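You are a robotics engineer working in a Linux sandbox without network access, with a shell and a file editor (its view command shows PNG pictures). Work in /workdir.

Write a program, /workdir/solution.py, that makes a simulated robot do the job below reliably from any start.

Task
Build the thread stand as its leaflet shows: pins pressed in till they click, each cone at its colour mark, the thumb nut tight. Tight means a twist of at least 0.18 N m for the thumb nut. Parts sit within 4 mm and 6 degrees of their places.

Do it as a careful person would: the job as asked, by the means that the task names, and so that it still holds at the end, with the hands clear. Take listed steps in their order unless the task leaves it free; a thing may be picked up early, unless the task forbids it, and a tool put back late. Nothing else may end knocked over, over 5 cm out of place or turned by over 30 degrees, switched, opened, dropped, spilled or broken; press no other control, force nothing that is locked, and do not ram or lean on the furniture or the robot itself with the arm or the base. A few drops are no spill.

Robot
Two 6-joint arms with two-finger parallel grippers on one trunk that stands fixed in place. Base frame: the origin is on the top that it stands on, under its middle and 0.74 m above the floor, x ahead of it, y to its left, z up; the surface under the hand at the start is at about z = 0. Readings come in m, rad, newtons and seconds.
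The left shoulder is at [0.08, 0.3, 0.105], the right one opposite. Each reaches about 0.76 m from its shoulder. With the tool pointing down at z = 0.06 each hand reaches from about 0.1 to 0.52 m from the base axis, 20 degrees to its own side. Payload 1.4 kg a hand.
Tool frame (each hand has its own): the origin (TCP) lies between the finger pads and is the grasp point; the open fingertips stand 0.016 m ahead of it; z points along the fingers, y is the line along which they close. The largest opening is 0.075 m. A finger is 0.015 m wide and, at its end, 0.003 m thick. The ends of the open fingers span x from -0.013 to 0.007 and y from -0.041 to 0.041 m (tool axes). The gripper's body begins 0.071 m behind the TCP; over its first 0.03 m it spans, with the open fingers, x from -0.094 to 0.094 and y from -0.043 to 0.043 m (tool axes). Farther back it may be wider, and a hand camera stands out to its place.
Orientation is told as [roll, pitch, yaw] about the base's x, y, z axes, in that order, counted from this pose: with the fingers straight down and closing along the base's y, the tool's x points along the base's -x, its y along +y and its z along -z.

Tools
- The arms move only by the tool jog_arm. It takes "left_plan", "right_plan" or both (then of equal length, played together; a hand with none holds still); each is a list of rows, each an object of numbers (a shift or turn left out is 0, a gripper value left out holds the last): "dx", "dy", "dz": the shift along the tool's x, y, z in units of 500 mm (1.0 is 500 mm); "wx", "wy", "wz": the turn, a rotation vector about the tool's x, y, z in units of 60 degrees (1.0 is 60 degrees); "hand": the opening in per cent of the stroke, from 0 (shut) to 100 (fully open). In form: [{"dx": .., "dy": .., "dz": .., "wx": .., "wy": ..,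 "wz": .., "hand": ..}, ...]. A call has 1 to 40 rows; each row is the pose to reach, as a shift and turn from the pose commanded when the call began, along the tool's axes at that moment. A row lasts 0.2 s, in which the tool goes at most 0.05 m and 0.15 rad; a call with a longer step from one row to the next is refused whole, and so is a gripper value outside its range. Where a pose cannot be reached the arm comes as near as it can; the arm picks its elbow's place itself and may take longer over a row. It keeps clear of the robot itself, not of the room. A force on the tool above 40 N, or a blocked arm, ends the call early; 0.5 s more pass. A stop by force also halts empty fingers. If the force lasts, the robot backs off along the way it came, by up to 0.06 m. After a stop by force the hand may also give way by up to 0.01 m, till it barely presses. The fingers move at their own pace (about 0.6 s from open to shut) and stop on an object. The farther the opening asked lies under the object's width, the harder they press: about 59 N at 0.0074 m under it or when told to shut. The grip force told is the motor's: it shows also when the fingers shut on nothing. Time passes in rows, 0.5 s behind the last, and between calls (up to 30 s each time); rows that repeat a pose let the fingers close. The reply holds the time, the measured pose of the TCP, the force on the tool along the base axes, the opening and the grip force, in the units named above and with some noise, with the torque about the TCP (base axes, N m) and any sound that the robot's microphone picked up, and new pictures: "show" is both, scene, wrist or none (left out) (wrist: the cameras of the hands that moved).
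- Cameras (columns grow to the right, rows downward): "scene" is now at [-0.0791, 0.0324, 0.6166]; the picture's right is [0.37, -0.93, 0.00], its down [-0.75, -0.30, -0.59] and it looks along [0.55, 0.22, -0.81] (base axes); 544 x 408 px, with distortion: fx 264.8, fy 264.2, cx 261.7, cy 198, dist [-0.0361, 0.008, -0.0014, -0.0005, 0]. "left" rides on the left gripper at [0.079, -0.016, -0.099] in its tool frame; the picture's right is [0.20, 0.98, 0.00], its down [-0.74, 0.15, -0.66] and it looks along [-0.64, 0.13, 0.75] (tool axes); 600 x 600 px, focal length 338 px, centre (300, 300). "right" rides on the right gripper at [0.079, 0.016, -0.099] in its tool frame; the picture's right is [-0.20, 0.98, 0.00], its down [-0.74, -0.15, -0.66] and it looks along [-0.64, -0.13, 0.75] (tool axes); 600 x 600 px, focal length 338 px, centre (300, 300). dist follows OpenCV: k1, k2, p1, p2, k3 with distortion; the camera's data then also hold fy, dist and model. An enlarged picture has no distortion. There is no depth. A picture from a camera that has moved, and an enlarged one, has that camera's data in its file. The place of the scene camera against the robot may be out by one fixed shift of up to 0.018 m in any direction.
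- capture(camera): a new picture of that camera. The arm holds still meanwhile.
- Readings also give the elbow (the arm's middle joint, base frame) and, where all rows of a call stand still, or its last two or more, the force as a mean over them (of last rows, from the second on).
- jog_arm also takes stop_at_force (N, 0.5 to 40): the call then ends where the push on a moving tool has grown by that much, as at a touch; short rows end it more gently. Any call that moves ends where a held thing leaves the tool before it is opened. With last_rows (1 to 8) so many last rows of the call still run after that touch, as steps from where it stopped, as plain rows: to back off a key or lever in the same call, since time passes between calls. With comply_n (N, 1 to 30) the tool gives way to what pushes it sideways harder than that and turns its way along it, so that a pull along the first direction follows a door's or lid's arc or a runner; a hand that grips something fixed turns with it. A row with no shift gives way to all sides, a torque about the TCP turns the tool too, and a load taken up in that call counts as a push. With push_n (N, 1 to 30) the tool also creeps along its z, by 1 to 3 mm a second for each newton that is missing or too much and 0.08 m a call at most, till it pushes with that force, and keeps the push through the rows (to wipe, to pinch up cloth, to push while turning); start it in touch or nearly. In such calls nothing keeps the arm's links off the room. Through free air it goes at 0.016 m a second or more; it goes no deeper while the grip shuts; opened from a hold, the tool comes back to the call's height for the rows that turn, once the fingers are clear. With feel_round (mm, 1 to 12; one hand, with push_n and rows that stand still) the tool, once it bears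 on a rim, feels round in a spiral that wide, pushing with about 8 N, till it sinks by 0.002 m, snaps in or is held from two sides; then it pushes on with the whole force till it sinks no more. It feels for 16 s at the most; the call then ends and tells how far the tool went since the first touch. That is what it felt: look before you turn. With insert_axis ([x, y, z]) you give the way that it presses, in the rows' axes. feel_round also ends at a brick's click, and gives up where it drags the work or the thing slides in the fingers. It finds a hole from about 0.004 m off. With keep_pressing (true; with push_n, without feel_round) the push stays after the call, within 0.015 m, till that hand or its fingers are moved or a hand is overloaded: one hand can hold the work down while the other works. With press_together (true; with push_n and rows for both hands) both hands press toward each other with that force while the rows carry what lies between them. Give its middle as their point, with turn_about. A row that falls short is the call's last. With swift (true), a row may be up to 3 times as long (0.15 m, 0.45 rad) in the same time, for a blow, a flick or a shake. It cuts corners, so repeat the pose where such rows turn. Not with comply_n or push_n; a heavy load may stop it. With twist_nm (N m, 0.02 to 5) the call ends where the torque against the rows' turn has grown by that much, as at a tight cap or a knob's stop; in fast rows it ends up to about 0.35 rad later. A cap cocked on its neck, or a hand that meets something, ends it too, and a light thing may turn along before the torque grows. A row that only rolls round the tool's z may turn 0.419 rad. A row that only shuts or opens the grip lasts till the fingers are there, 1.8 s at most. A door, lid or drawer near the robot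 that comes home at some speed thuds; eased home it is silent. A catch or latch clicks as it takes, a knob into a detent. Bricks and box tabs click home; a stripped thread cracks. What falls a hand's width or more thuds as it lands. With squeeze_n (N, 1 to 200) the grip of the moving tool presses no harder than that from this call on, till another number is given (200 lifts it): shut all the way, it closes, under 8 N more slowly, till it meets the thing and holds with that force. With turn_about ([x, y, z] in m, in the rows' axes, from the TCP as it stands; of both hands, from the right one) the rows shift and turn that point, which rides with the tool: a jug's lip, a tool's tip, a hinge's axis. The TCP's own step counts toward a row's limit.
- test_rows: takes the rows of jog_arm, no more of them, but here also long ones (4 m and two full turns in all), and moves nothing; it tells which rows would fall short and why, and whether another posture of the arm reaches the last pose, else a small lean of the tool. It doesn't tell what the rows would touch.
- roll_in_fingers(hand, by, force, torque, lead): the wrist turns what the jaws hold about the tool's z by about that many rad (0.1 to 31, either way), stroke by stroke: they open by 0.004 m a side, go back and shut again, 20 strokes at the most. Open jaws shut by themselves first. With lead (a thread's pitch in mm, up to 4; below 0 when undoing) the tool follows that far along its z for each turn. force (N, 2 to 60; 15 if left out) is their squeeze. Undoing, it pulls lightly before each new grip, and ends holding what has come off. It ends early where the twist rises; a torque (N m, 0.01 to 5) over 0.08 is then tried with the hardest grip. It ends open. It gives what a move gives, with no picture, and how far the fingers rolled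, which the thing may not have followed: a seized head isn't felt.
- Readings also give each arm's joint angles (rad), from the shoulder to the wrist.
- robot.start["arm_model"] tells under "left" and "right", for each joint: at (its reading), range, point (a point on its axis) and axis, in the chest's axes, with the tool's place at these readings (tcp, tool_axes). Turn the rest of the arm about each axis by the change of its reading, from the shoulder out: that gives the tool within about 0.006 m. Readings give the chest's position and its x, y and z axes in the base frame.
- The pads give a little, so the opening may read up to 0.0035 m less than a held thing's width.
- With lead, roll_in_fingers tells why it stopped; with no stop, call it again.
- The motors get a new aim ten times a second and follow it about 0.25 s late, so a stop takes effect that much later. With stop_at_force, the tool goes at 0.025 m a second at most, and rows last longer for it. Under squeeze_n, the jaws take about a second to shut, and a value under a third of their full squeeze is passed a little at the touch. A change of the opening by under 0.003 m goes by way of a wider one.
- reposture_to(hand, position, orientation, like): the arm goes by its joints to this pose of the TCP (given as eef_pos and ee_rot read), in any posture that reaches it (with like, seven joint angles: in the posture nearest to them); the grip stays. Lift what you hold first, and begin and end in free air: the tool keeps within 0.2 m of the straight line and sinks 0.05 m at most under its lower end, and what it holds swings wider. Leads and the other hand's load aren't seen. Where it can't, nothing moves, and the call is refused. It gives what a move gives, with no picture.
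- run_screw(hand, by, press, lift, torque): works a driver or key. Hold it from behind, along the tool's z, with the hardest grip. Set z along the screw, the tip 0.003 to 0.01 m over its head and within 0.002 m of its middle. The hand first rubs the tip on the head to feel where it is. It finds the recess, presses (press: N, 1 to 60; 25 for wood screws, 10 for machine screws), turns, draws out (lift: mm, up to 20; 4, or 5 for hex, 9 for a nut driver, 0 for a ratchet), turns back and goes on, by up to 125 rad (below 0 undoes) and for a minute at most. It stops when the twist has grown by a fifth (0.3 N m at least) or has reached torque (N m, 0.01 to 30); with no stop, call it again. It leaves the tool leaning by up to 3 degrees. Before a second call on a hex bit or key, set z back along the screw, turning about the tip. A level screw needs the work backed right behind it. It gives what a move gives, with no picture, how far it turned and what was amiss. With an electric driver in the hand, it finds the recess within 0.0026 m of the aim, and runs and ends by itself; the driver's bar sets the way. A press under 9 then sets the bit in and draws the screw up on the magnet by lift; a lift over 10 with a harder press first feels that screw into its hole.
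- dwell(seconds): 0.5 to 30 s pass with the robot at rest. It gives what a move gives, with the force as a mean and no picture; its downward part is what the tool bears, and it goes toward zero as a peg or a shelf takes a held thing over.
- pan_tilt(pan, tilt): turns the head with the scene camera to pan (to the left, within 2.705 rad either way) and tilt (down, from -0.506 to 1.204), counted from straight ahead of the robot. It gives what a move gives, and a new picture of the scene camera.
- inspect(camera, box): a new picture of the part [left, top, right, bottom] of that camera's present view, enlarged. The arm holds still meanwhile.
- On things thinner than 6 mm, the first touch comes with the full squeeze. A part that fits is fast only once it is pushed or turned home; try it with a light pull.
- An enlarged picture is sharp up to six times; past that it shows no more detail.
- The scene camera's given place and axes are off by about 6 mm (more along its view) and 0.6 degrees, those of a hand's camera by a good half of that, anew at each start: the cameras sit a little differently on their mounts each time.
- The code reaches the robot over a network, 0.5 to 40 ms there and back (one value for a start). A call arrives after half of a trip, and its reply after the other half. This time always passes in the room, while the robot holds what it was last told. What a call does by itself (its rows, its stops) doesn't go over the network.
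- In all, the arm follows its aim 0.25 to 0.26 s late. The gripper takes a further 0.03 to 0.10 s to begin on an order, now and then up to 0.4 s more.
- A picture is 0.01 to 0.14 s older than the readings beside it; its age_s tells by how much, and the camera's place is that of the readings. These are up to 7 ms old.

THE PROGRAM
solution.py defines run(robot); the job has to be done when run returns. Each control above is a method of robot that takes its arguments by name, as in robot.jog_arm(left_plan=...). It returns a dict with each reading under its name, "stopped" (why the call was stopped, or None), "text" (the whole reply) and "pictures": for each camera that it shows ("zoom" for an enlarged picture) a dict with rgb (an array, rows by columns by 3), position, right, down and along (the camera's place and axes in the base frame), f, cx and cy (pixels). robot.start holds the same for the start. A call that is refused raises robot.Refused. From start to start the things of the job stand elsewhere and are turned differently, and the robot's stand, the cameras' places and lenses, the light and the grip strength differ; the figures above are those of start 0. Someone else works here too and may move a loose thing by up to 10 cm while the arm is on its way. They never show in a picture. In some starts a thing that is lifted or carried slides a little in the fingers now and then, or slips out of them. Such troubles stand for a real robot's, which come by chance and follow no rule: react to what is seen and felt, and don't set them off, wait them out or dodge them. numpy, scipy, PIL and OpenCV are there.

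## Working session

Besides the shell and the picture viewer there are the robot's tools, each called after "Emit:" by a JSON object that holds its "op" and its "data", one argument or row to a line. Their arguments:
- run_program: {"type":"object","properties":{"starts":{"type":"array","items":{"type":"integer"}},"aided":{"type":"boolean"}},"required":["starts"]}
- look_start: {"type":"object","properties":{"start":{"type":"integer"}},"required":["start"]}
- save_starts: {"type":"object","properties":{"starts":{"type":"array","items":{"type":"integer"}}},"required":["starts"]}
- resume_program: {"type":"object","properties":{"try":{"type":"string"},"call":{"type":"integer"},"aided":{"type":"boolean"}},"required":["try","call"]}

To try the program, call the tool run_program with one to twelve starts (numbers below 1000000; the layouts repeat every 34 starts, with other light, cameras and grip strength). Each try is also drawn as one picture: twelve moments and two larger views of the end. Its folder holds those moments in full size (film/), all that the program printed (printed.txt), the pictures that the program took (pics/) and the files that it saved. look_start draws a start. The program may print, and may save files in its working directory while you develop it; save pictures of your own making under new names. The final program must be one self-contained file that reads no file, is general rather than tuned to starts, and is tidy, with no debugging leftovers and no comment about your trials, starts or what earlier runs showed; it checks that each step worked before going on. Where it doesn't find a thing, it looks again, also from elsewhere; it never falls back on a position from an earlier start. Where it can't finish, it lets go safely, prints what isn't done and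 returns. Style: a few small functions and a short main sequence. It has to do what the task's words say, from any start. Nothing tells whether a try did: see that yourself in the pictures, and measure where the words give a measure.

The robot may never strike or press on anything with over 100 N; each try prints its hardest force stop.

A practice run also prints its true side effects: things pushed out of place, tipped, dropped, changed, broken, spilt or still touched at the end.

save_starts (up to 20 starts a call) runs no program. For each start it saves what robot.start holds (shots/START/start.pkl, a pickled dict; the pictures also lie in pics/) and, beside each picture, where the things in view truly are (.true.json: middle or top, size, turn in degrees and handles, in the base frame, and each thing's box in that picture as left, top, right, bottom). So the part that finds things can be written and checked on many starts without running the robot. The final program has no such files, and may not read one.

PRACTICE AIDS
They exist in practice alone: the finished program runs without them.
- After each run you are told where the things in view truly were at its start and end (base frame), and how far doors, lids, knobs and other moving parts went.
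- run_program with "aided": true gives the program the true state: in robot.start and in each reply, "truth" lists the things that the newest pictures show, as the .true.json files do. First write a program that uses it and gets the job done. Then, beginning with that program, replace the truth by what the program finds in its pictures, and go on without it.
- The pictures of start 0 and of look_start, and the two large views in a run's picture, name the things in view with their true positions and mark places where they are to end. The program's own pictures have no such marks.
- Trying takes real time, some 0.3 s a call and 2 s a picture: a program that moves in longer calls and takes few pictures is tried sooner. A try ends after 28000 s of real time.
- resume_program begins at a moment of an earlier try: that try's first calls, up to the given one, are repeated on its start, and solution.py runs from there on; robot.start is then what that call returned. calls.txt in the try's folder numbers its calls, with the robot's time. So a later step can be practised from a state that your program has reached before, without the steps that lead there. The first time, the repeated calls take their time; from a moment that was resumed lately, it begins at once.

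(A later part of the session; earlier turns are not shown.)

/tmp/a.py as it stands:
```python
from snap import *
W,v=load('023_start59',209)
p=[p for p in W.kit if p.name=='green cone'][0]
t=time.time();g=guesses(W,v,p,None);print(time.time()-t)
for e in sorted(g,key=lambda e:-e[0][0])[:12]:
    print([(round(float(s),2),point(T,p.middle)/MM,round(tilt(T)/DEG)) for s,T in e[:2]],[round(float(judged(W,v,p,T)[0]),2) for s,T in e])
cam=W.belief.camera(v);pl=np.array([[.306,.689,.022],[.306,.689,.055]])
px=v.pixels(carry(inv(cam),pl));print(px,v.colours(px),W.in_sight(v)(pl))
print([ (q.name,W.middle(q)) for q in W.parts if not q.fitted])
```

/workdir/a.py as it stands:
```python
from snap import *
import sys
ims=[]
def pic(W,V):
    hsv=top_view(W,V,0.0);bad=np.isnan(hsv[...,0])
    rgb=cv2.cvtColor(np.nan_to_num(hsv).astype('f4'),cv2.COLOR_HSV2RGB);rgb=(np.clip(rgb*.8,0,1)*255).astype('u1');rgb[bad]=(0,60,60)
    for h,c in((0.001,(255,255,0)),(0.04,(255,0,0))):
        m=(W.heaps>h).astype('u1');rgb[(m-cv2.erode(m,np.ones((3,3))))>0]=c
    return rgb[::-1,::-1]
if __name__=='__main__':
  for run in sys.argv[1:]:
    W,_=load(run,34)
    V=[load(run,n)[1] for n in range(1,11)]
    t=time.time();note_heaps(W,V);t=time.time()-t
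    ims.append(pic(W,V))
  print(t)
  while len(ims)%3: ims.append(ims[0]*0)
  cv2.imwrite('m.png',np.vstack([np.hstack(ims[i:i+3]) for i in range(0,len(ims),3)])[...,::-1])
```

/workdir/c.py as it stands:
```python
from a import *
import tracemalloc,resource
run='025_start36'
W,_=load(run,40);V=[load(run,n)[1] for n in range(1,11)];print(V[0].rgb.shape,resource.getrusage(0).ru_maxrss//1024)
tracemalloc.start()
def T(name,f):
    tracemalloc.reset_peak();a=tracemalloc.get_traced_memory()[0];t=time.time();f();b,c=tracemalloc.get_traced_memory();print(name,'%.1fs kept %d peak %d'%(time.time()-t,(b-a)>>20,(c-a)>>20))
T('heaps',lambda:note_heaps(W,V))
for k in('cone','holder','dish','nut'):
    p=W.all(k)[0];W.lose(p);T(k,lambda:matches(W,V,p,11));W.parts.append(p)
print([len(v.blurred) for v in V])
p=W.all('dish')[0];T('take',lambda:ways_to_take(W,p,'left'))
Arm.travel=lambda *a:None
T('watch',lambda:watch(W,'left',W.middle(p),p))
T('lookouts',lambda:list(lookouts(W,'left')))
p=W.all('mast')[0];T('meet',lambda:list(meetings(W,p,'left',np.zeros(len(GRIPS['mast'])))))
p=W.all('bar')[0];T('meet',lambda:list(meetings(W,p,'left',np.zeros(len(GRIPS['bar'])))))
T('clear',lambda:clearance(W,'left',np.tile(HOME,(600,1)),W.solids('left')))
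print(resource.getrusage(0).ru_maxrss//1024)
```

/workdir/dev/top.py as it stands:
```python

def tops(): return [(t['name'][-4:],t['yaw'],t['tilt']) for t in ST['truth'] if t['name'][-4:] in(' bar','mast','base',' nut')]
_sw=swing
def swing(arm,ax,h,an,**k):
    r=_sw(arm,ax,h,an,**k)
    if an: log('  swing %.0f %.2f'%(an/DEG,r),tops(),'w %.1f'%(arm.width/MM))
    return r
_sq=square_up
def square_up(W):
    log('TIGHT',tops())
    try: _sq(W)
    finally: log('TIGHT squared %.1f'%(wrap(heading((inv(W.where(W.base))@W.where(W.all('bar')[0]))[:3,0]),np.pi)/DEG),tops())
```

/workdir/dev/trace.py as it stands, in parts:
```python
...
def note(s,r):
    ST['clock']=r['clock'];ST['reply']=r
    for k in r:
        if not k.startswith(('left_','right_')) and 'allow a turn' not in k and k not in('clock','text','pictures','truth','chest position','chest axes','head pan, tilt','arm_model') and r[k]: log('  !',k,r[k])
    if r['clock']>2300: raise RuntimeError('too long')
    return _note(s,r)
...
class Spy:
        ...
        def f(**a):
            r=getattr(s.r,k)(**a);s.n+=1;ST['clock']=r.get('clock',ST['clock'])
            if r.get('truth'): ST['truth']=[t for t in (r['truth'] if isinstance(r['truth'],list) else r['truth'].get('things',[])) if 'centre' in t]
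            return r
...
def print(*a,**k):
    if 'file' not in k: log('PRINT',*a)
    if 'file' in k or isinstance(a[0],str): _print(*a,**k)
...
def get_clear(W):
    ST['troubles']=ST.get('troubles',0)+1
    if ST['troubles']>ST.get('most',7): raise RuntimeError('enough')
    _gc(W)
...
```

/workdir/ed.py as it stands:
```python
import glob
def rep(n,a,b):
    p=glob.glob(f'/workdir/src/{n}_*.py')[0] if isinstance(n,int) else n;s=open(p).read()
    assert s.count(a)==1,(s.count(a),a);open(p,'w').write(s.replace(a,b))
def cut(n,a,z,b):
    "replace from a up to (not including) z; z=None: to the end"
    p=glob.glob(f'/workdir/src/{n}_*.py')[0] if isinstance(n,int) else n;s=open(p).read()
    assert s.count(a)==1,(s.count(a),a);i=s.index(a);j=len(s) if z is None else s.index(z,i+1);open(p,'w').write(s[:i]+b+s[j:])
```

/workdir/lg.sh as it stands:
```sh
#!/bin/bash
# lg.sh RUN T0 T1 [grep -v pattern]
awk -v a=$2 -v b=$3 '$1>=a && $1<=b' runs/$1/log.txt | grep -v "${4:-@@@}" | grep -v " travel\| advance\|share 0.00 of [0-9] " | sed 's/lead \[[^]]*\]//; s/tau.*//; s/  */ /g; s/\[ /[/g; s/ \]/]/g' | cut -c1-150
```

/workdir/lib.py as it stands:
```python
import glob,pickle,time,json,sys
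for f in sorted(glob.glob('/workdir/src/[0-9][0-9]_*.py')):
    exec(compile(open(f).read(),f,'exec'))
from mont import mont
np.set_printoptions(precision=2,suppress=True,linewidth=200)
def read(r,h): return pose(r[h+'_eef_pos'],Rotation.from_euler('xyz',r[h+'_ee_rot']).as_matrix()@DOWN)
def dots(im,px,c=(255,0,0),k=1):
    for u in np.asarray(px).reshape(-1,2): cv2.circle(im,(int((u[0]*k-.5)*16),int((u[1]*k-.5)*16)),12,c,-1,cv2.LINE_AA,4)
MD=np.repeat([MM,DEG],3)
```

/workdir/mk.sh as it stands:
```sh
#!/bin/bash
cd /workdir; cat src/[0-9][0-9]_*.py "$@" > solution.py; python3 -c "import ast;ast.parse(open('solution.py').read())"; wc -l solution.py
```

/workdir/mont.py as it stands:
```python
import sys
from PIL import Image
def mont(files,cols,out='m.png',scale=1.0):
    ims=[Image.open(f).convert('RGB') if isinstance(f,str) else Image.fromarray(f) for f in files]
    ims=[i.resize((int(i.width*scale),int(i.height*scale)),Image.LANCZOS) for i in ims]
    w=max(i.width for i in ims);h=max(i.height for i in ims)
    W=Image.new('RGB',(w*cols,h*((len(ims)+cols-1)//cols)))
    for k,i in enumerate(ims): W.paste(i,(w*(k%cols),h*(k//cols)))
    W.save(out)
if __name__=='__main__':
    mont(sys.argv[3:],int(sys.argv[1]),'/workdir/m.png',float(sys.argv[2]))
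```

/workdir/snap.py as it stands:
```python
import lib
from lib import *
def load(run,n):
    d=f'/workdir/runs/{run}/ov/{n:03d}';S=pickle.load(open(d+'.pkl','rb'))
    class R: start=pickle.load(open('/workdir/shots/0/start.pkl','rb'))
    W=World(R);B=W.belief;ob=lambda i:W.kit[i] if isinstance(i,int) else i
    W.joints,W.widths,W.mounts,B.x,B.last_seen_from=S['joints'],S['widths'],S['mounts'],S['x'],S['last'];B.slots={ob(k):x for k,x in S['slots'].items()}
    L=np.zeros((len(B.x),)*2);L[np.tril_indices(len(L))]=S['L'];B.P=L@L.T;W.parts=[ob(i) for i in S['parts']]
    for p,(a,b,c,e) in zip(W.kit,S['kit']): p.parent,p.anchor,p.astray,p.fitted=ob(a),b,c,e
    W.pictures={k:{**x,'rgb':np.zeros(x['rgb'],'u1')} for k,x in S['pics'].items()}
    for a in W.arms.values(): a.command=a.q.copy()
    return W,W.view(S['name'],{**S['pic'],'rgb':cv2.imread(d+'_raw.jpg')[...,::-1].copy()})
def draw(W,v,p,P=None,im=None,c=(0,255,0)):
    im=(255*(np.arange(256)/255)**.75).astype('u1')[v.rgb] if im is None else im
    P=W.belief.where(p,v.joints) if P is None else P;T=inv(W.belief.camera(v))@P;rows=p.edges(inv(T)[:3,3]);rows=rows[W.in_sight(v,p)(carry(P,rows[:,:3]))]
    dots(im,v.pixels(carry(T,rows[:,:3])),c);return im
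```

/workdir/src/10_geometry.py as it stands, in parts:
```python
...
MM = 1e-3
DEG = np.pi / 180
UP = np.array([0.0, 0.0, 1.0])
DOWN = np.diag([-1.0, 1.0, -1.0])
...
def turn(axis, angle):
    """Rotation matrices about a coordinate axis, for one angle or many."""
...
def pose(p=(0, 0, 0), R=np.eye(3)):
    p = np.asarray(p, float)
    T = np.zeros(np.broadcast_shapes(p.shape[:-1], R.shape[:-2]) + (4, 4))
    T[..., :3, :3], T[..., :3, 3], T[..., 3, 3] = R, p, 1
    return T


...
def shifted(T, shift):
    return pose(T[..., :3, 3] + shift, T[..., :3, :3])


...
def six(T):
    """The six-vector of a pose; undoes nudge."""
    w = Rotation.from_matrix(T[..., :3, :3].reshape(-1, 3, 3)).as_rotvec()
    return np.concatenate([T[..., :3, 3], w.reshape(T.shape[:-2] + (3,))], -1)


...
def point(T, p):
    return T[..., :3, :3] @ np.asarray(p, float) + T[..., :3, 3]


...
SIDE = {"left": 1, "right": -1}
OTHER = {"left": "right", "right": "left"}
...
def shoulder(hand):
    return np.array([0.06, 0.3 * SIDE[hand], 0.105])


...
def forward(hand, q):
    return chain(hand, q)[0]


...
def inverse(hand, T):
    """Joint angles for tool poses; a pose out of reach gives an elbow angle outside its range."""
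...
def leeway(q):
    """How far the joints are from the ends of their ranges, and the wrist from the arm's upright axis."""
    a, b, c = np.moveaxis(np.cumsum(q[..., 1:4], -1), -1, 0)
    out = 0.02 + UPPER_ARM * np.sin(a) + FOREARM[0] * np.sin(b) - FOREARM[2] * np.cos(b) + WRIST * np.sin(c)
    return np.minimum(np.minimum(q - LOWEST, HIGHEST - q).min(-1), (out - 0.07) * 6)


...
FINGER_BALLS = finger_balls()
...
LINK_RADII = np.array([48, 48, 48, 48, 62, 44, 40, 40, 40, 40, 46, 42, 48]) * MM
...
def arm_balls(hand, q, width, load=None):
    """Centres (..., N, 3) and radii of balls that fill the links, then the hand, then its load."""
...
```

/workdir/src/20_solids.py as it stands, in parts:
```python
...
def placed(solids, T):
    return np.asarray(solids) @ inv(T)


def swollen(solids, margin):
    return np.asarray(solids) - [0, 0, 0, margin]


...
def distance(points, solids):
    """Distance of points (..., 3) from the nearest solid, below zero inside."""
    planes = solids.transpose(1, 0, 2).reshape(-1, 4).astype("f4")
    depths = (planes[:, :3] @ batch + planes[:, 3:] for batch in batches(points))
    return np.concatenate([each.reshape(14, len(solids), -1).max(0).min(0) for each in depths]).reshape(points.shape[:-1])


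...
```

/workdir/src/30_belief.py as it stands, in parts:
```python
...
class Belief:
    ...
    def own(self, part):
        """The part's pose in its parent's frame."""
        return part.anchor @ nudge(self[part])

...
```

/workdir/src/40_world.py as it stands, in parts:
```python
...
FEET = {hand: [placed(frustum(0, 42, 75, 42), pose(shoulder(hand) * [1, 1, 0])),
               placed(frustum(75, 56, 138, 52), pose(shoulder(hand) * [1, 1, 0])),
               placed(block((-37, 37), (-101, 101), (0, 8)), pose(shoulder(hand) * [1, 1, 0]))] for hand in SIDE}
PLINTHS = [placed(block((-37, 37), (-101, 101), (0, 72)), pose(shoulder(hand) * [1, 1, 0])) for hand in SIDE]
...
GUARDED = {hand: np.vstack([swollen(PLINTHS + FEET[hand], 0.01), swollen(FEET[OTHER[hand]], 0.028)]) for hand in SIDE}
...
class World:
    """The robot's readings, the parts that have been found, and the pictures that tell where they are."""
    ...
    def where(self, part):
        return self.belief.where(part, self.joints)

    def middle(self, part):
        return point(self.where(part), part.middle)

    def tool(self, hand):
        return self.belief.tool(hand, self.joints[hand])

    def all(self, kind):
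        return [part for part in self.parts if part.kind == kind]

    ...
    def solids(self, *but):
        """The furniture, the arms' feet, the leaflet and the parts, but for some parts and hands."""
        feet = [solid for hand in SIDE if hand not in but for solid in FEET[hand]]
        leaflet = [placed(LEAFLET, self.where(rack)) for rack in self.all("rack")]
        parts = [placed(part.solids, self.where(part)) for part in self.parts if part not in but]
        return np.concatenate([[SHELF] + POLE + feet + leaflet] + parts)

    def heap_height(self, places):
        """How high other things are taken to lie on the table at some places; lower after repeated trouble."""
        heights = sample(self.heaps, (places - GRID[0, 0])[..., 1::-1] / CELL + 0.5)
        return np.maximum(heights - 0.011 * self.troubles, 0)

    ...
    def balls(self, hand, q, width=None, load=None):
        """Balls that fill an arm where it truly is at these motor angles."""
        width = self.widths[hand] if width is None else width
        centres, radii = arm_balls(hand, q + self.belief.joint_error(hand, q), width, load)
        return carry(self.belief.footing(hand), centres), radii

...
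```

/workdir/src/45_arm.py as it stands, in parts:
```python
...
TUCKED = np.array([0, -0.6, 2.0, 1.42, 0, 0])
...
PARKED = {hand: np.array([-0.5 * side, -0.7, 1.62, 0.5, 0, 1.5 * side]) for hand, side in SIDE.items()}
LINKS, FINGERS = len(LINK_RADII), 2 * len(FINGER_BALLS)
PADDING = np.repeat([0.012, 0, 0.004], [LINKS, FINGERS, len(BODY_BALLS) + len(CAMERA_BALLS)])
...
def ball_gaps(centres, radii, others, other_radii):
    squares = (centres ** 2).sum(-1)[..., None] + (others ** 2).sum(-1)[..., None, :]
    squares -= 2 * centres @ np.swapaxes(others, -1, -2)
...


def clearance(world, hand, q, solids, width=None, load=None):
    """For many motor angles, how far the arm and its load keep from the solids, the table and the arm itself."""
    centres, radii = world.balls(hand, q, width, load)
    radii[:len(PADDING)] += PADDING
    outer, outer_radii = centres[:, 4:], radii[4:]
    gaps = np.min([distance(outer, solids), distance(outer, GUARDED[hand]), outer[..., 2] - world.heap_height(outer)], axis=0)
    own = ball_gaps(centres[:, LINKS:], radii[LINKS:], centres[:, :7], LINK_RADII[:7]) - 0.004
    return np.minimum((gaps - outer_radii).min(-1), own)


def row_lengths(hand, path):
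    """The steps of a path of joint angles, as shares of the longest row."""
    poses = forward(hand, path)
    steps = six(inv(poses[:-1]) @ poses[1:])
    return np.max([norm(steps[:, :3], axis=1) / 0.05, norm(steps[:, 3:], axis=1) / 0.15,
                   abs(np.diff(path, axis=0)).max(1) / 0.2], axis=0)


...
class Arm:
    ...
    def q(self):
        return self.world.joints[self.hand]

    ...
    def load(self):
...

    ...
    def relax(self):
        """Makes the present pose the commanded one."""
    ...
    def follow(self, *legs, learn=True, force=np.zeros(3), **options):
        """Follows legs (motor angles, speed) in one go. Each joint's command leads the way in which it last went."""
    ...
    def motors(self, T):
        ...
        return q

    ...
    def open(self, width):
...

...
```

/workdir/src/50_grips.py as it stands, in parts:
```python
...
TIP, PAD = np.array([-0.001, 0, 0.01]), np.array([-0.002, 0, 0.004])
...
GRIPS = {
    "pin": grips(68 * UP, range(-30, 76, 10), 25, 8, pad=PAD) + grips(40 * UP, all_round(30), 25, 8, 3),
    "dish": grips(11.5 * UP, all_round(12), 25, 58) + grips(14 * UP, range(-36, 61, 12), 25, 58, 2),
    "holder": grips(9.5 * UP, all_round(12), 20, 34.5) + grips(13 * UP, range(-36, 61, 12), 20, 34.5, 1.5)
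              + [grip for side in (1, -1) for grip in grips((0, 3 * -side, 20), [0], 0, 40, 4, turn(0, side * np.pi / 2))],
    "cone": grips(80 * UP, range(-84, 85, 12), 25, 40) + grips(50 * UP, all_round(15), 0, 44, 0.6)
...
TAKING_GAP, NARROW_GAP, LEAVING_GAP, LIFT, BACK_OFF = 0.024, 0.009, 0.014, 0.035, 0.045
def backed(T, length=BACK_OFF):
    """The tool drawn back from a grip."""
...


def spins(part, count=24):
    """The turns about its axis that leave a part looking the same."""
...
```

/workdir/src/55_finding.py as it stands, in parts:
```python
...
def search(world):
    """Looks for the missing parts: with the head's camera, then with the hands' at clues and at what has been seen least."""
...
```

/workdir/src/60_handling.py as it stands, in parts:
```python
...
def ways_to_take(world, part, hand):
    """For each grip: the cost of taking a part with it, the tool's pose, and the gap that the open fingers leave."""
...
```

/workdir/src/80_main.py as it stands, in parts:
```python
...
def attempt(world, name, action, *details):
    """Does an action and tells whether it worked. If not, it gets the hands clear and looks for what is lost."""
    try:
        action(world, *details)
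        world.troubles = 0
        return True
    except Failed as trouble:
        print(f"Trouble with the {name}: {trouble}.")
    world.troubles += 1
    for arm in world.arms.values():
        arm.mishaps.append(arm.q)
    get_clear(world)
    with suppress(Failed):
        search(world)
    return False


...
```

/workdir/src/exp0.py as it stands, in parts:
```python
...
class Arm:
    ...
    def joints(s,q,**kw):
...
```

```bash
cd /workdir && cat > d2.py <<'E'
from a import *
def desc(g): return '%.0f/%.0f'%(point(g.pose,TIP)[2]/MM,np.arctan2(-g.pose[2,0],-g.pose[2,2])/DEG)
n=max(int(f[-7:-4]) for f in glob.glob('runs/025_start53/ov/*.pkl'))
W,v=load('025_start53',n)
p=[p for p in W.all('dish') if not p.fitted][0];print(W.middle(p))
for m in (.028,.02,.01,0):
  for hand in SIDE: lib.GUARDED[hand]=np.vstack([swollen(PLINTHS + FEET[hand], 0.01), swollen(FEET[OTHER[hand]], m)])
  for W.troubles in(0,4):
    print(m,W.troubles,end=' ')
    for hand in SIDE:
        c,t,g=ways_to_take(W,p,hand);print(hand,' '.join('%s:%.1f%s'%(desc(GRIPS[p.kind][j]),c[j],'n'*bool(g[j]<.01)) for j in np.argsort(c)[:6] if np.isfinite(c[j])),end=' ')
    print()
for hand in SIDE:
  for g in GRIPS['dish']:
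    T=W.where(p)@spins(p,72)@g.pose;q=W.belief.motors(hand,np.array([T,backed(T),shifted(T,UP*LIFT)]));l=leeway(q).min(0)
    if l.max()>-.1:
        at=l>-.1;c=np.min([clearance(W,hand,x[at],W.solids(hand,p),.068) for x in q],axis=0);k=np.minimum(l[at],c*20+.06).argmax()
        cc,r=W.balls(hand,q[0][at][k],.068)
        if c[k]>-.02: print(hand,desc(g),'lee %.3f gap %.1f'%(l[at][k],c[k]/MM),q[0][at][k],'guard %.1f'%((distance(cc,GUARDED[hand])-r-PADDING)[4:].min()/MM))
E
export OMP_NUM_THREADS=1 OPENBLAS_NUM_THREADS=1; python3 d2.py
```

```text
[0.15 0.33 0.01]
0.028 0 left  right  
0.028 4 left  right  
0.02 0 left  right  
0.02 4 left  right  
0.01 0 left  right  
0.01 4 left  right  
0 0 left  right  
0 4 left  right  
left 12/-48 lee 0.073 gap -13.2 [ 0.96  0.4   2.32  1.27 -0.33 -0.35] guard -7.2
left 12/-36 lee 0.066 gap -3.5 [ 0.41  0.31  2.24  1.28 -0.07 -0.13] guard 13.7
left 11/-24 lee 0.159 gap -10.3 [ 0.44  0.08  2.35  1.18 -0.07 -0.2 ] guard -10.3
left 12/-12 lee 0.233 gap -6.3 [ 0.58 -0.22  2.5   1.1  -0.09 -0.49] guard -2.3
left 11/-0 lee 0.266 gap -8.0 [ 0.47 -0.45  2.59  1.06  0.   -0.62] guard -8.0
left 12/12 lee 0.215 gap -19.2 [ 0.27 -0.68  2.67  1.03  0.11 -0.55] guard -19.2
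left 14/-36 lee 0.056 gap -3.7 [ 0.41  0.3   2.23  1.29 -0.07 -0.13] guard 13.9
left 14/-24 lee 0.148 gap -10.1 [ 0.44  0.07  2.35  1.19 -0.07 -0.2 ] guard -10.1
left 14/-12 lee 0.222 gap -6.2 [ 0.58 -0.22  2.5   1.11 -0.09 -0.49] guard -2.1
left 14/-0 lee 0.256 gap -7.9 [ 0.47 -0.46  2.58  1.08  0.   -0.62] guard -7.9
left 14/12 lee 0.215 gap -18.5 [ 0.27 -0.68  2.66  1.05  0.12 -0.63] guard -15.5
right 12/-48 lee -0.099 gap -19.3 [1.2  1.2  0.72 0.72 0.79 2.16] guard 14.0
right 12/48 lee 0.124 gap -16.1 [ 1.32  1.07  0.75  0.57  0.59 -0.57] guard -16.1
right 14/48 lee 0.107 gap -15.9 [ 1.32  1.07  0.74  0.58  0.59 -0.57] guard -15.9
```

```bash
cd /workdir && cat > dev/exp_guard.py <<'E'

import pickle
def run(robot):
    world=World(robot)
    for hand, arm in world.arms.items():
        arm.relax()
        raised = pose(arm.tool[:3, 3] + 0.05 * UP, turn(1, -0.2) @ arm.tool[:3, :3])
        arm.follow(([world.belief.motors(hand, raised), TUCKED, PARKED[hand]], 0.8), learn=False)
    rng=np.random.default_rng(int(abs(robot.start['left_eef_pos'][0])*1e7));out=[];hand='left';arm=world.arms[hand]
    arm.open(.068)
    for mode,home,count in(('own',TUCKED+[0,.3,0,-.1,0,0],170),('other',np.array([-1.2,.6,1.0,1.3,0,0]),70)):
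        arm.follow(([home],.8),learn=False);C=forward(hand,arm.command);n=0
        while n<count:
            a=rng.uniform(-1.5,1.5);r=rng.uniform(.07,.17)
            if mode=='other': a=rng.uniform(-.2,1.5)
            p=shoulder(hand if mode=='own' else 'right')*[1,1,0]+[r*np.cos(a),r*np.sin(a),rng.uniform(.01,.05)]
            T=pose(p,turn(2,rng.uniform(-np.pi,np.pi))@turn(1,rng.uniform(-.9,.9))@DOWN)@pose(-TIP);q=inverse(hand,T)
            B=backed(T,.06)
            if min(leeway(q),leeway(inverse(hand,B)))<.03: continue
            c,rad=arm_balls(hand,q,.068);rad=rad+PADDING
            g=min((distance(c[4:],GUARDED[hand])-rad[4:]).min(),ball_gaps(c[LINKS:],rad[LINKS:],c[:7],LINK_RADII[:7])-.004)
            if not -.03<g<.012: continue
            path=np.vstack([np.linspace(arm.command,inverse(hand,B),6)[1:],q])
            steps=six(inv(C)@forward(hand,path))/np.repeat([0.5, 60 * DEG], 3)
            try: R=robot.test_rows(left_plan=[dict(zip(("dx", "dy", "dz", "wx", "wy", "wz"), s)) for s in steps.tolist()])
            except robot.Refused as e: R={'text':'REFUSED '+str(e)}
            out.append((mode,q,g,R['text']));n+=1
    pickle.dump(out,open('guard.pkl','wb'))
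E
./mk.sh dev/exp_guard.py; sed -i '/v.blurred/d' c.py; export OMP_NUM_THREADS=1 OPENBLAS_NUM_THREADS=1; python3 c.py | tail -7
```

```text
2329 solution.py
take 0.7s kept 0 peak 7
watch 0.1s kept 0 peak 15
lookouts 0.0s kept 0 peak 7
meet 1.5s kept 0 peak 9
meet 0.9s kept 0 peak 12
clear 0.0s kept -1 peak 10
227
```

Emit:
{"op": "run_program", "data": {
  "starts": [53,36],
  "aided": true
}}

```text
start 53: the program ran to its end; ended at 33 s after 247 calls; force stops 0; side effects: none; picture: runs/026_start53/film.png
truly, at the start (base frame, m): thread stand base middle [0.36, 0.055, 0.018], turned -90.0 degrees; cone dish middle [0.155, 0.325, 0.007], turned -8.0 degrees; cone holder middle [0.468, -0.013, 0.02], turned -147.0 degrees; yellow thread cone middle [0.485, 0.374, 0.067], turned 108.0 degrees; cone dish middle [0.369, 0.274, 0.019], turned -17.0 degrees; cone holder middle [0.167, -0.202, 0.02], turned 102.0 degrees; green thread cone middle [0.286, 0.498, 0.067], turned 160.0 degrees; cone dish middle [0.21, 0.124, 0.007], turned -38.0 degrees; cone holder middle [0.242, -0.061, 0.02], turned -50.0 degrees; red thread cone middle [0.458, 0.468, 0.067], turned 90.0 degrees; cone dish middle [0.368, 0.539, 0.007], turned 5.0 degrees; cone holder middle [0.487, -0.261, 0.036], turned -153.0 degrees; blue thread cone middle [0.468, 0.258, 0.067], turned -95.0 degrees; steel mast middle [0.48, -0.355, 0.117], turned -90.0 degrees; thread guide bar middle [0.37, -0.168, 0.028], turned 0.0 degrees; spool pin middle [0.405, -0.22, 0.052], turned 90.0 degrees
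truly, at the end (base frame, m): thread stand base middle [0.36, 0.055, 0.018], turned -90.0 degrees; yellow thread cone middle [0.485, 0.374, 0.067], turned 108.0 degrees; cone dish middle [0.369, 0.274, 0.019], turned -17.0 degrees; cone holder middle [0.167, -0.202, 0.02], turned 102.0 degrees; green thread cone middle [0.286, 0.498, 0.067], turned 160.0 degrees; cone dish middle [0.21, 0.124, 0.007], turned -38.0 degrees; cone holder middle [0.242, -0.061, 0.02], turned -50.0 degrees; red thread cone middle [0.458, 0.468, 0.067], turned 90.0 degrees; cone dish middle [0.368, 0.539, 0.007], turned 5.0 degrees; blue thread cone middle [0.468, 0.258, 0.067], turned -95.0 degrees; steel mast middle [0.48, -0.355, 0.117], turned -90.0 degrees; thread guide bar middle [0.37, -0.168, 0.028], turned 0.0 degrees; spool pin middle [0.405, -0.32, 0.052], turned 90.0 degrees; spool pin middle [0.405, -0.37, 0.052], turned 90.0 degrees; thumb nut middle [0.372, 0.453, 0.02], turned 171.0 degrees; fittings board middle [0.37, -0.27, 0.012], turned -90.0 degrees

start 36: the program ran to its end; ended at 26 s after 247 calls; force stops 0; side effects: none; picture: runs/026_start36/film.png
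truly, at the start (base frame, m): thread stand base middle [0.36, 0.055, 0.018], turned -90.0 degrees; cone dish middle [0.136, 0.467, 0.007], turned -25.0 degrees; cone holder middle [0.242, 0.062, 0.02], turned -137.0 degrees; yellow thread cone middle [0.458, 0.38, 0.067], turned 90.0 degrees; cone dish middle [0.283, 0.286, 0.019], turned 32.0 degrees; cone holder middle [0.46, -0.3, 0.036], turned -162.0 degrees; green thread cone middle [0.428, 0.554, 0.055], turned 24.0 degrees; cone dish middle [0.379, 0.302, 0.019], turned 135.0 degrees; cone holder middle [0.316, -0.372, 0.036], turned 169.0 degrees; red thread cone middle [0.454, 0.457, 0.067], turned 75.0 degrees; cone dish middle [0.48, 0.116, 0.007], turned -168.0 degrees; cone holder middle [0.256, -0.115, 0.02], turned -32.0 degrees; blue thread cone middle [0.468, 0.259, 0.067], turned 55.0 degrees; steel mast middle [0.48, -0.355, 0.117], turned -90.0 degrees; thread guide bar middle [0.37, -0.168, 0.028], turned 0.0 degrees; spool pin middle [0.405, -0.22, 0.052], turned 90.0 degrees
truly, at the end (base frame, m): thread stand base middle [0.36, 0.055, 0.018], turned -90.0 degrees; cone dish middle [0.136, 0.467, 0.007], turned -25.0 degrees; cone holder middle [0.242, 0.062, 0.02], turned -137.0 degrees; yellow thread cone middle [0.458, 0.38, 0.067], turned 90.0 degrees; cone holder middle [0.46, -0.3, 0.036], turned -162.0 degrees; green thread cone middle [0.428, 0.554, 0.055], turned 24.0 degrees; cone dish middle [0.379, 0.302, 0.019], turned 135.0 degrees; cone holder middle [0.316, -0.372, 0.036], turned 169.0 degrees; red thread cone middle [0.454, 0.457, 0.067], turned 75.0 degrees; cone dish middle [0.48, 0.116, 0.007], turned -168.0 degrees; cone holder middle [0.256, -0.115, 0.02],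 turned -32.0 degrees; blue thread cone middle [0.468, 0.259, 0.067], turned 55.0 degrees; steel mast middle [0.48, -0.355, 0.117], turned -90.0 degrees; thread guide bar middle [0.37, -0.168, 0.028], turned 0.0 degrees; spool pin middle [0.405, -0.27, 0.052], turned 90.0 degrees; spool pin middle [0.405, -0.32, 0.052], turned 90.0 degrees
```

```bash
cd /workdir && cat > g.py <<'E'
from lib import *
import re,collections
D=sum((pickle.load(open(f,'rb')) for f in glob.glob('runs/026_*/guard.pkl')),[])
if __name__=='__main__':
    C=collections.Counter(re.sub(r'[-\d.]+','#',d[3])[:260] for d in D)
    for k,v in C.most_common(6): print(v,k)
E
python3 g.py
```

```text
237 every row is in reach
90 left hand would fall short: row # (row #: the arm would meet the robot's body; short by # m and # rad; no clear posture reaches the last pose from here; it does with the tool turned by [#, #, #] rad about the base axes)
60 left hand would fall short: row # (row #: the arm would meet the robot's body; short by # m and # rad; no clear posture reaches the last pose from here)
42 left hand would fall short: row #, # (row #: the arm would meet the robot's body; short by # m and # rad; no clear posture reaches the last pose from here; it does with the tool turned by [#, #, #] rad about the base axes)
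12 left hand would fall short: row # (row #: the arm would meet the robot's body; short by # m and # rad; another posture of the arm reaches the last pose)
11 left hand would fall short: row #, # (row #: the arm would meet the robot's body; short by # m and # rad; no clear posture reaches the last pose from here)
```

```bash
cd /workdir && cat > g2.py <<'E'
from g import *
Q=np.array([d[1] for d in D]);own=np.array([d[0]=='own' for d in D]);ok=np.array(['every row' in d[3] for d in D])
last=np.array([bool(re.search(r'row [\d, ]*6 \(',d[3])) for d in D]);why=np.array([('body' if "body" in d[3] else 'other' if 'other arm' in d[3] else 'self' if 'itself' in d[3] else 'x') for d in D])
print(collections.Counter(zip(own,ok,last,why)))
c,r=arm_balls('left',Q,.068);r=r+PADDING
F={}
F['plinth']=(distance(c,np.array(PLINTHS))-r)[:,4:].min(1)
F['foot']=(distance(c,np.array(FEET['left']))-r)[:,4:].min(1)
F['ofoot']=(distance(c,np.array(FEET['right']))-r)[:,4:].min(1)
for k in range(7): F['L%d'%k]=ball_gaps(c[:,LINKS:],r[LINKS:],c[:,k:k+1],LINK_RADII[k:k+1])
for k,f in F.items(): print(k,'smallest gaps among ok',np.sort(f[ok])[:12]/MM)
if __name__=='__main__':
  g=np.array([d[2] for d in D])
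  for m in(own,~own):
    print([('%d'%lo,'%d/%d'%((ok&s).sum(),(s&(ok|last)).sum())) for lo in range(-30,12,3) for s in [m&(g/MM>=lo)&(g/MM<lo+3)]])
E
python3 g2.py
```

```text
Counter({(np.True_, np.False_, np.True_, np.str_('body')): 182, (np.True_, np.True_, np.False_, np.str_('x')): 154, (np.False_, np.True_, np.False_, np.str_('x')): 83, (np.False_, np.False_, np.True_, np.str_('body')): 46, (np.False_, np.False_, np.True_, np.str_('other')): 11, (np.True_, np.False_, np.True_, np.str_('x')): 4})
plinth smallest gaps among ok [-11.26 -11.07  -9.82  -8.02  -7.32  -7.06  -6.74  -6.48  -6.03  -5.22  -4.99  -4.68]
foot smallest gaps among ok [-15.34  -8.09  -4.7   -3.63  -3.17  -3.15  -3.03  -2.82  -2.67  -2.26  -2.21  -1.81]
ofoot smallest gaps among ok [0.17 4.59 5.29 5.86 5.91 5.95 6.11 6.82 8.58 8.84 8.92 9.38]
L0 smallest gaps among ok [-18.83  -9.35  -8.81  -7.75  -7.21  -6.78  -6.74  -6.63  -6.48  -6.1   -5.58  -5.04]
L1 smallest gaps among ok [-22.88 -22.17 -20.22 -18.55 -17.31 -17.18 -14.93 -12.86 -12.57 -12.25 -11.27  -9.79]
L2 smallest gaps among ok [11.36 13.35 13.41 17.37 17.65 17.94 19.77 20.46 20.67 21.4  22.03 25.44]
L3 smallest gaps among ok [64.64 65.46 66.44 67.38 68.68 68.74 70.35 70.82 70.96 73.99 74.97 75.34]
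L4 smallest gaps among ok [104.24 105.72 107.38 107.81 108.69 108.72 109.06 110.47 111.29 111.67 111.75 111.8 ]
L5 smallest gaps among ok [89.36 90.93 92.27 92.77 93.37 93.78 94.09 94.33 95.09 95.5  96.12 96.64]
L6 smallest gaps among ok [78.35 79.92 80.63 80.87 81.41 81.7  82.45 82.72 82.82 83.26 83.32 83.44]
[('-30', '0/32'), ('-27', '4/34'), ('-24', '5/27'), ('-21', '4/27'), ('-18', '10/32'), ('-15', '16/31'), ('-12', '19/30'), ('-9', '15/27'), ('-6', '16/28'), ('-3', '9/14'), ('0', '19/21'), ('3', '15/15'), ('6', '10/10'), ('9', '12/12')]
[('-30', '1/16'), ('-27', '0/11'), ('-24', '7/18'), ('-21', '4/10'), ('-18', '6/11'), ('-15', '10/12'), ('-12', '7/9'), ('-9', '9/10'), ('-6', '9/10'), ('-3', '8/8'), ('0', '7/8'), ('3', '5/6'), ('6', '4/5'), ('9', '6/6')]
```

```bash
cd /workdir && cat > g3.py <<'E'
import io,contextlib
with contextlib.redirect_stdout(io.StringIO()): from g2 import *
n=len(FINGER_BALLS);i=np.arange(c.shape[1]);fi=(i-LINKS)%n
isf=(i>=LINKS)&(i<LINKS+FINGERS)
G={'wrist':(i>=4)&(i<LINKS),'tips':isf&(fi<14),'fing':isf&(fi>=14),'rail':(i>=LINKS+FINGERS)&(i<LINKS+FINGERS+20),'motor':(i>=LINKS+FINGERS+20)&(i<c.shape[1]-5),'cam':i>=c.shape[1]-5}
O={'plinth':distance(c,np.array(PLINTHS))-r,'low':distance(c,np.array([FEET['left'][0],FEET['right'][0]]))-r,'up':distance(c,np.array(FEET['left'][1:2]))-r,'oup':distance(c,np.array(FEET['right'][1:2]))-r}
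for k in range(3): O['L%d'%k]=norm(c-c[:,k:k+1],axis=-1)-r-LINK_RADII[k]
X={(a,b):O[b][:,G[a]].min(1) for a in G for b in O};left=~ok
while True:
    k=max(X,key=lambda k:(left&(X[k]<X[k][ok].min())).sum());e=left&(X[k]<X[k][ok].min())
    if not e.any(): break
    print(k,np.sort(X[k][ok])[:6]/MM,e.sum());left=left&~e
print(left.sum(),collections.Counter(zip(own[left],why[left])))
for j in np.flatnonzero(left)[:25]:
    ks=sorted(X,key=lambda k:X[k][j]-X[k][ok].min())[:3];print(why[j],re.search(r'short by ([\d.]+)',D[j][3])[1],[(k,round(float(X[k][j]/MM))) for k in ks])
E
python3 g3.py
```

```text
('motor', 'L0') [41.65 41.92 43.64 44.11 44.2  44.25] 95
('fing', 'plinth') [-9.82 -8.02 -7.06 -6.74 -6.03 -5.22] 35
('tips', 'plinth') [-11.26  -4.68  -4.03  -1.91  -1.78  -1.39] 10
('fing', 'L0') [10.41 11.14 14.28 15.08 16.01 16.35] 10
('cam', 'L0') [-18.83  -9.35  -8.81  -7.75  -7.21  -6.78] 6
('fing', 'oup') [ 0.17  5.29  5.86  9.38 10.69 11.76] 4
('tips', 'L0') [42.24 44.34 45.86 46.59 46.64 47.01] 3
('tips', 'L2') [152.25 153.78 153.99 154.22 154.62 156.17] 2
('fing', 'low') [13.87 15.04 16.76 21.53 22.67 23.25] 2
('cam', 'up') [-15.34  -8.09  -4.7   -3.17  -3.15  -3.03] 2
('cam', 'L1') [-22.88 -22.17 -20.22 -18.55 -17.31 -17.18] 2
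('rail', 'plinth') [ 7.72  9.36  9.38  9.45 11.33 11.58] 1
('rail', 'oup') [ 6.33  9.55 12.65 13.83 16.38 17.71] 1
('cam', 'oup') [ 5.91  6.11  6.82 17.75 21.89 23.1 ] 1
69 Counter({(np.True_, np.str_('body')): 41, (np.False_, np.str_('body')): 20, (np.False_, np.str_('other')): 7, (np.True_, np.str_('x')): 1})
body 0.034 [(('fing', 'L0'), 15), (('fing', 'up'), 9), (('motor', 'L0'), 49)]
body 0.019 [(('tips', 'plinth'), -9), (('fing', 'plinth'), 0), (('rail', 'L2'), 113)]
body 0.026 [(('cam', 'L0'), -18), (('cam', 'L1'), -19), (('tips', 'up'), 27)]
body 0.047 [(('tips', 'plinth'), -8), (('rail', 'plinth'), 12), (('tips', 'L2'), 158)]
body 0.007 [(('cam', 'L1'), -23), (('tips', 'L0'), 44), (('tips', 'L1'), 98)]
body 0.021 [(('fing', 'up'), 12), (('rail', 'up'), 18), (('rail', 'low'), 31)]
body 0.028 [(('fing', 'plinth'), -3), (('rail', 'plinth'), 23), (('wrist', 'L2'), -12)]
body 0.012 [(('cam', 'up'), -13), (('rail', 'up'), 17), (('rail', 'low'), 29)]
body 0.014 [(('cam', 'L0'), -18), (('cam', 'up'), -11), (('cam', 'L1'), 0)]
body 0.036 [(('rail', 'L0'), 15), (('fing', 'plinth'), -6), (('rail', 'low'), 27)]
body 0.017 [(('fing', 'L0'), 14), (('fing', 'up'), 8), (('motor', 'L2'), 108)]
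body 0.005 [(('tips', 'plinth'), -9), (('rail', 'plinth'), 13), (('fing', 'plinth'), -4)]
body 0.005 [(('cam', 'L0'), -13), (('cam', 'up'), -4), (('cam', 'L1'), -9)]
body 0.012 [(('tips', 'L2'), 153), (('tips', 'L1'), 103), (('rail', 'L2'), 110)]
body 0.01 [(('fing', 'plinth'), -1), (('rail', 'plinth'), 20), (('wrist', 'L2'), -11)]
body 0.048 [(('fing', 'L0'), 13), (('fing', 'up'), 6), (('rail', 'L0'), 17)]
body 0.033 [(('fing', 'plinth'), 3), (('rail', 'plinth'), 21), (('rail', 'L2'), 118)]
body 0.043 [(('tips', 'plinth'), -10), (('fing', 'plinth'), -6), (('rail', 'plinth'), 24)]
body 0.032 [(('fing', 'L2'), 126), (('rail', 'L2'), 121), (('tips', 'L2'), 173)]
body 0.048 [(('tips', 'plinth'), -6), (('fing', 'plinth'), -1), (('rail', 'plinth'), 23)]
body 0.047 [(('tips', 'plinth'), -8), (('motor', 'L2'), 118), (('fing', 'plinth'), 7)]
body 0.034 [(('tips', 'plinth'), -9), (('fing', 'plinth'), 0), (('rail', 'plinth'), 25)]
other 0.021 [(('fing', 'oup'), 5), (('fing', 'low'), 19), (('rail', 'low'), 33)]
body 0.008 [(('tips', 'plinth'), -5), (('fing', 'plinth'), 7), (('tips', 'oup'), 38)]
body 0.005 [(('fing', 'plinth'), -2), (('tips', 'plinth'), 0), (('rail', 'plinth'), 28)]
```

```bash
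cd /workdir && python3 - <<'E'
from ed import *
cut(45,'''    """For many motor angles, how far''','''def row_lengths''','''    """For many motor angles, how far the arm and its load keep from the solids, the table and the robot itself.

    After trouble, some of the margin round the robot is left to its own guard.
    """
    centres, radii = world.balls(hand, q, width, load)
    radii[:len(PADDING)] += PADDING
    outer, slack = centres[:, 4:], 0.003 * min(world.troubles, 3)
    gaps = [distance(outer, solids), distance(outer, GUARDED[hand]) + slack, outer[..., 2] - world.heap_height(outer)]
    own = ball_gaps(centres[:, LINKS:], radii[LINKS:], centres[:, :7], LINK_RADII[:7]) - 0.002 + slack
    return np.minimum((np.min(gaps, axis=0) - radii[4:]).min(-1), own)


''')
E
export OMP_NUM_THREADS=1 OPENBLAS_NUM_THREADS=1; sed -i 's/for m in (.028,.02,.01,0)/for m in (.028,)/; s/in(0,4)/in range(5)/' d2.py; python3 d2.py | head -5;  grep -n "PRINT Tr" runs/025_start{61,51,43,54,42,55}/log.txt | cut -c10-110
```

```text
[0.15 0.33 0.01]
0.028 0 left  right  
0.028 1 left  right  
0.028 2 left 14/-36:9.0 11/-0:11.0n 14/-0:12.8n right  
0.028 3 left 11/-0:5.2 12/-36:6.8 14/-0:7.0 14/-36:7.5 right  
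start61/log.txt:475: 428.5 PRINT Trouble with the dish: no free way for the right arm.
start51/log.txt:202: 170.6 PRINT Trouble with the pin: the pin doesn't click.
start51/log.txt:854: 772.1 PRINT Trouble with the holder: found no way to bring the holder.
start43/log.txt:626: 592.4 PRINT Trouble with the dish: the fingers don't get round the dish.
start54/log.txt:896: 932.6 PRINT Trouble with the red cone: the red cone can't be fitted as it is hel
start42/log.txt:598: 581.7 PRINT Trouble with the dish: the dish has shifted in the fingers.
start55/log.txt:402: 372.7 PRINT Trouble with the dish: the dish is not where it was.
start55/log.txt:836: 839.2 PRINT Trouble with the holder: stopped in row 9 (right hand): the held thi
start55/log.txt:900: 923.5 PRINT Trouble with the yellow cone: found no way to bring the yellow cone.
start55/log.txt:909: 927.4 PRINT Trouble with the yellow cone: found no way to bring the yellow cone.
```

```bash
cd /workdir && ./lg.sh 025_start51 140 200 "see#" | cut -c1-125; echo; ./lg.sh 025_start61 412 440 "see#" | cut -c1-125; echo; ./lg.sh 025_start43 555 600 "see#" | cut -c1-110
```

```text
 142.1 offset [2.8 1.8 35.5] rot [-0.4 0.4 0.2] TRUE [405. -220. 52.] tilt 0 yaw 90.0 est-true [6.2 264.3 38.6]
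 142.1 enter
 142.1 aim
 147.1 approach miss [-0.7 0.3 -0.9] 
 147.1 offset [-1.6 1.9 19.] rot [-0.4 0.3 -0.] TRUE [405. -220. 52.] tilt 0 yaw 90.0 est-true [10.4 264. 22.]
 152.7 approach miss [1. 0.3 -2.5] 
 155.4 push [-0. -0. -3.] miss [-0.4 1.8 -1.3] F [1.8 1.5 5.5] 
 155.4 height 7.7
 155.4 offset [0.7 0.7 8.4] rot [0.1 0.6 -0.1] TRUE [405. -220. 52.] tilt 0 yaw 90.0 est-true [8.6 264.9 11.5]
 155.4 lower
 157.6 slide [0. 0.4 -9.5] miss [1.1 0.4 -10.2] F [9.6 8.3 5.4] w 6.6
 160.6 push [-0. -0. -7.] miss [0.9 0.5 0.7] F [2.2 2.4 9.3] 
 160.6 height 7.6
 163.7 push [-0. -0. -12.] miss [1.5 0.9 0.2] F [-0.2 0.1 12.] 
 163.7 height 6.4
 167.0 push [-0. -0. -16.] miss [2.2 2.3 0.3] F [-2.8 -3. 15.4] 
 167.0 height 5.1
 170.6 push [-0. -0. -20.] miss [2.6 2.5 -0.] F [-1.5 -1.4 19.6] 
 170.6 height 4.1
 170.6 FAIL in lower the pin doesn't click
 170.6 FAIL in fit the pin doesn't click
 170.6 PRINT Trouble with the pin: the pin doesn't click.
 170.6 get_clear
 173.5 slide [0. 0. 35.] miss [0.5 0.7 1.5] F [-10.1 -10.6 -6.3] w 6.6
 173.5 search
 173.5 take right pin
 173.5 fit pin
 173.5 hover
 176.2 offset [1.2 0.6 38.3] rot [0.4 1.2 -0.7] TRUE [405. -220. 52.] tilt 0 yaw 90.0 est-true [8.4 265.6 41.3]
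 176.2 enter
 176.2 aim
 181.3 approach miss [0.5 0.2 0.6] 
 181.3 offset [-1.1 3.1 17.9] rot [-0.2 0.5 -0.5] TRUE [405. -220. 52.] tilt 0 yaw 90.0 est-true [9.9 262.7 21.]
 186.6 approach miss [0.4 -0.1 -0.3] 
 186.6 offset [0.4 -0.3 19.4] rot [-0. -0.1 -0.2] TRUE [405. -220. 52.] tilt 0 yaw 90.0 est-true [8.6 265.7 22.5]
 192.3 approach miss [0.6 0.3 -3.3] 
 195.1 push [-0. -0. -3.] miss [0.1 1. -1.2] F [1.1 -0.1 4.5] 
 195.1 height 8.4
 195.1 offset [0.3 0.6 9.6] rot [-0.1 -0. -0.] TRUE [405. -220. 52.] tilt 0 yaw 90.0 est-true [8.6 264.9 12.7]
 197.8 slide [0. 0. 19.4] miss [-0.3 0.4 0.8] F [-10. -8.6 -5.5] w 6.6
 197.8 aim

 412.4 approach miss [-0. 0.2 0.5] 
 412.4 offset [-0.2 -0.1 74.9] rot [-0.1 -0. -0.3] TRUE [297. 93. 102.] tilt 0 yaw 44.0 est-true [2.8 1. -1.3]
 412.4 lower
 417.4 slide [0.1 0.3 -75.9] miss [0.7 1.9 0.3] F [0.4 0.8 3.5] w 56.3
 417.4 let_go
 421.2 SEATED dish [-0.3 0.3 -0.4] TRUE [297. 93. 26.] tilt 0 yaw 44.0 est-true [2.6 1.2 -0.7]
 421.2 take right dish
 428.5 reach_for right dish
 428.5 FAIL in reach_for no free way for the right arm
 428.5 FAIL in take no free way for the right arm
 428.5 PRINT Trouble with the dish: no free way for the right arm.
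 428.5 get_clear
 428.5 search
 428.5 take left dish
 428.5 reach_for left dish

 560.2 reach_for right dish
 569.7 approach miss [-1.4 -0.5 -0.3] 
 572.3 slide [-4.2 8.5 -18.5] miss [-2. -4.6 -9.2] F [-3.8 -9. -1.] w 73.1
 574.0 slide [3.6 -24.7 30.7] miss [-0.7 1.4 2.8] F [4.4 12.8 0.9] w 73.1
 579.6 approach miss [-1.3 -1.3 -1.5] 
 582.6 slide [-8.1 9.9 -20.6] miss [-2.3 -3.9 -6.] F [0.3 -2.6 2.5] w 73.1
 584.5 slide [4.5 -23.9 33.8] miss [1.5 -2.1 -0.5] F [-0.9 0.8 -4.1] w 73.1
 590.1 approach miss [-2.4 -2.9 -8.4] 
 592.4 slide [1.7 -13.7 13.8] miss [-0.8 0.5 6.3] F [0. 0.6 -4.5] w 73.1
 592.4 FAIL in reach_for the fingers don't get round the dish
 592.4 FAIL in take the fingers don't get round the dish
 592.4 PRINT Trouble with the dish: the fingers don't get round the dish.
 592.4 get_clear
 592.4 search
 592.4 take left dish
 598.3 reach_for left dish
```

```bash
cd /workdir && ./lg.sh 025_start43 555 593 | grep "see#" | cut -c1-80; n=$(./lg.sh 025_start43 555 593 | grep -o "see#[0-9]*" | cut -c5- | uniq | head -4); python3 mont.py 4 0.6 $(for k in $n; do printf "runs/025_start43/ov/%03d.jpg " $k; done); python3 - <<E
from snap import *
W,v=load('025_start43',$(echo $n | cut -d' ' -f2));print(W.joints['right'],W.tool('right')[:3,3])
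c,r=W.balls('right',W.joints['right'])
for p in W.parts:
    d=distance(c,placed(p.solids,W.where(p)))-r
    if d.min()<.04: print(p.name,W.middle(p),d.min(),d.argmin())
E
```

```text
 564.3 see#132 right dish share 0.79 of 160 d [-2.1 -1.6 1.4 -1.4 0.3 -0.4]
 569.7 see#133 right dish share 0.77 of 160 d [-0.4 -0.3 -0.2 -0.1 0. 0.1]
 574.0 see#134 right dish share 0.78 of 160 d [2.4 -0. 0.6 -1.4 1.4 -0.4]
 579.6 see#135 right dish share 0.73 of 160 d [-4.7 -0.9 0.2 0.1 0.1 0.1]
 584.5 see#136 right dish share 0.86 of 160 d [4.6 0.9 -0.2 -0.1 -0.1 1.1]
 590.1 see#137 right dish share 0.72 of 160 d [-4.5 -0.9 -0.3 0.1 0. -0.6]
[ 1.2   0.99  0.72  1.02  0.42 -1.27] [0.24 0.25 0.05]
board [0.37 0.28 0.01] 0.021577074098587036 13
dish [0.24 0.27 0.02] 0.007484405207633972 14
```

View /workdir/m.png

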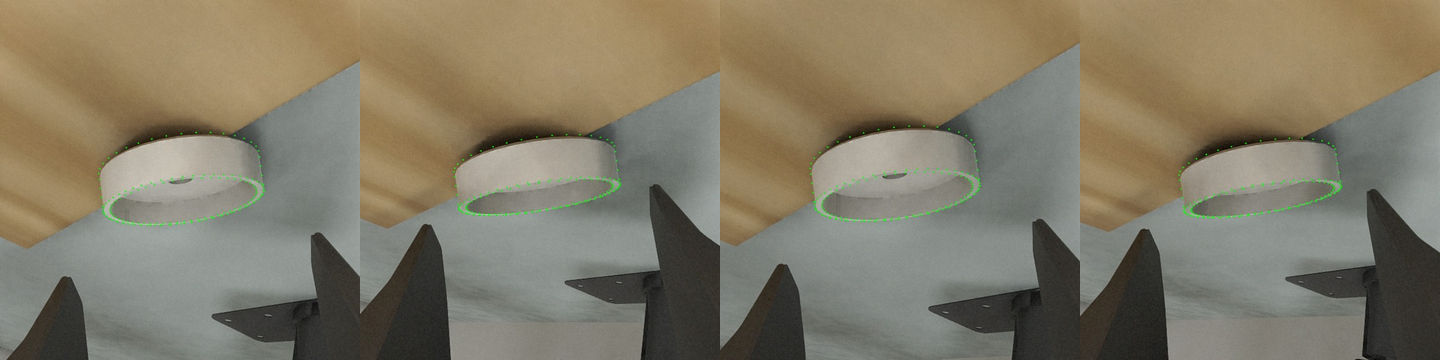

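```bash
cd /workdir && python3 - <<'E'
from ed import *
rep(80,'''    except Failed as trouble:
        print(f"Trouble''','''    except (Failed, world.robot.Refused) as trouble:
        print(f"Trouble''')
rep(80,'''    except Failed as trouble:
        undone''','''    except (Failed, robot.Refused) as trouble:
        undone''')
rep('dev/trace.py',"ST.get('most',7)","ST.get('most',14)")
rep('dev/trace.py',"r['clock']>2300","r['clock']>2800")
E
./mk.sh dev/trace.py dev/top.py; cp -r src bak/src_027; rm -rf runs/01*/ov runs/01*/pics runs/020*/pics runs/02[1-5]*/pics
```

```text
2432 solution.py
```

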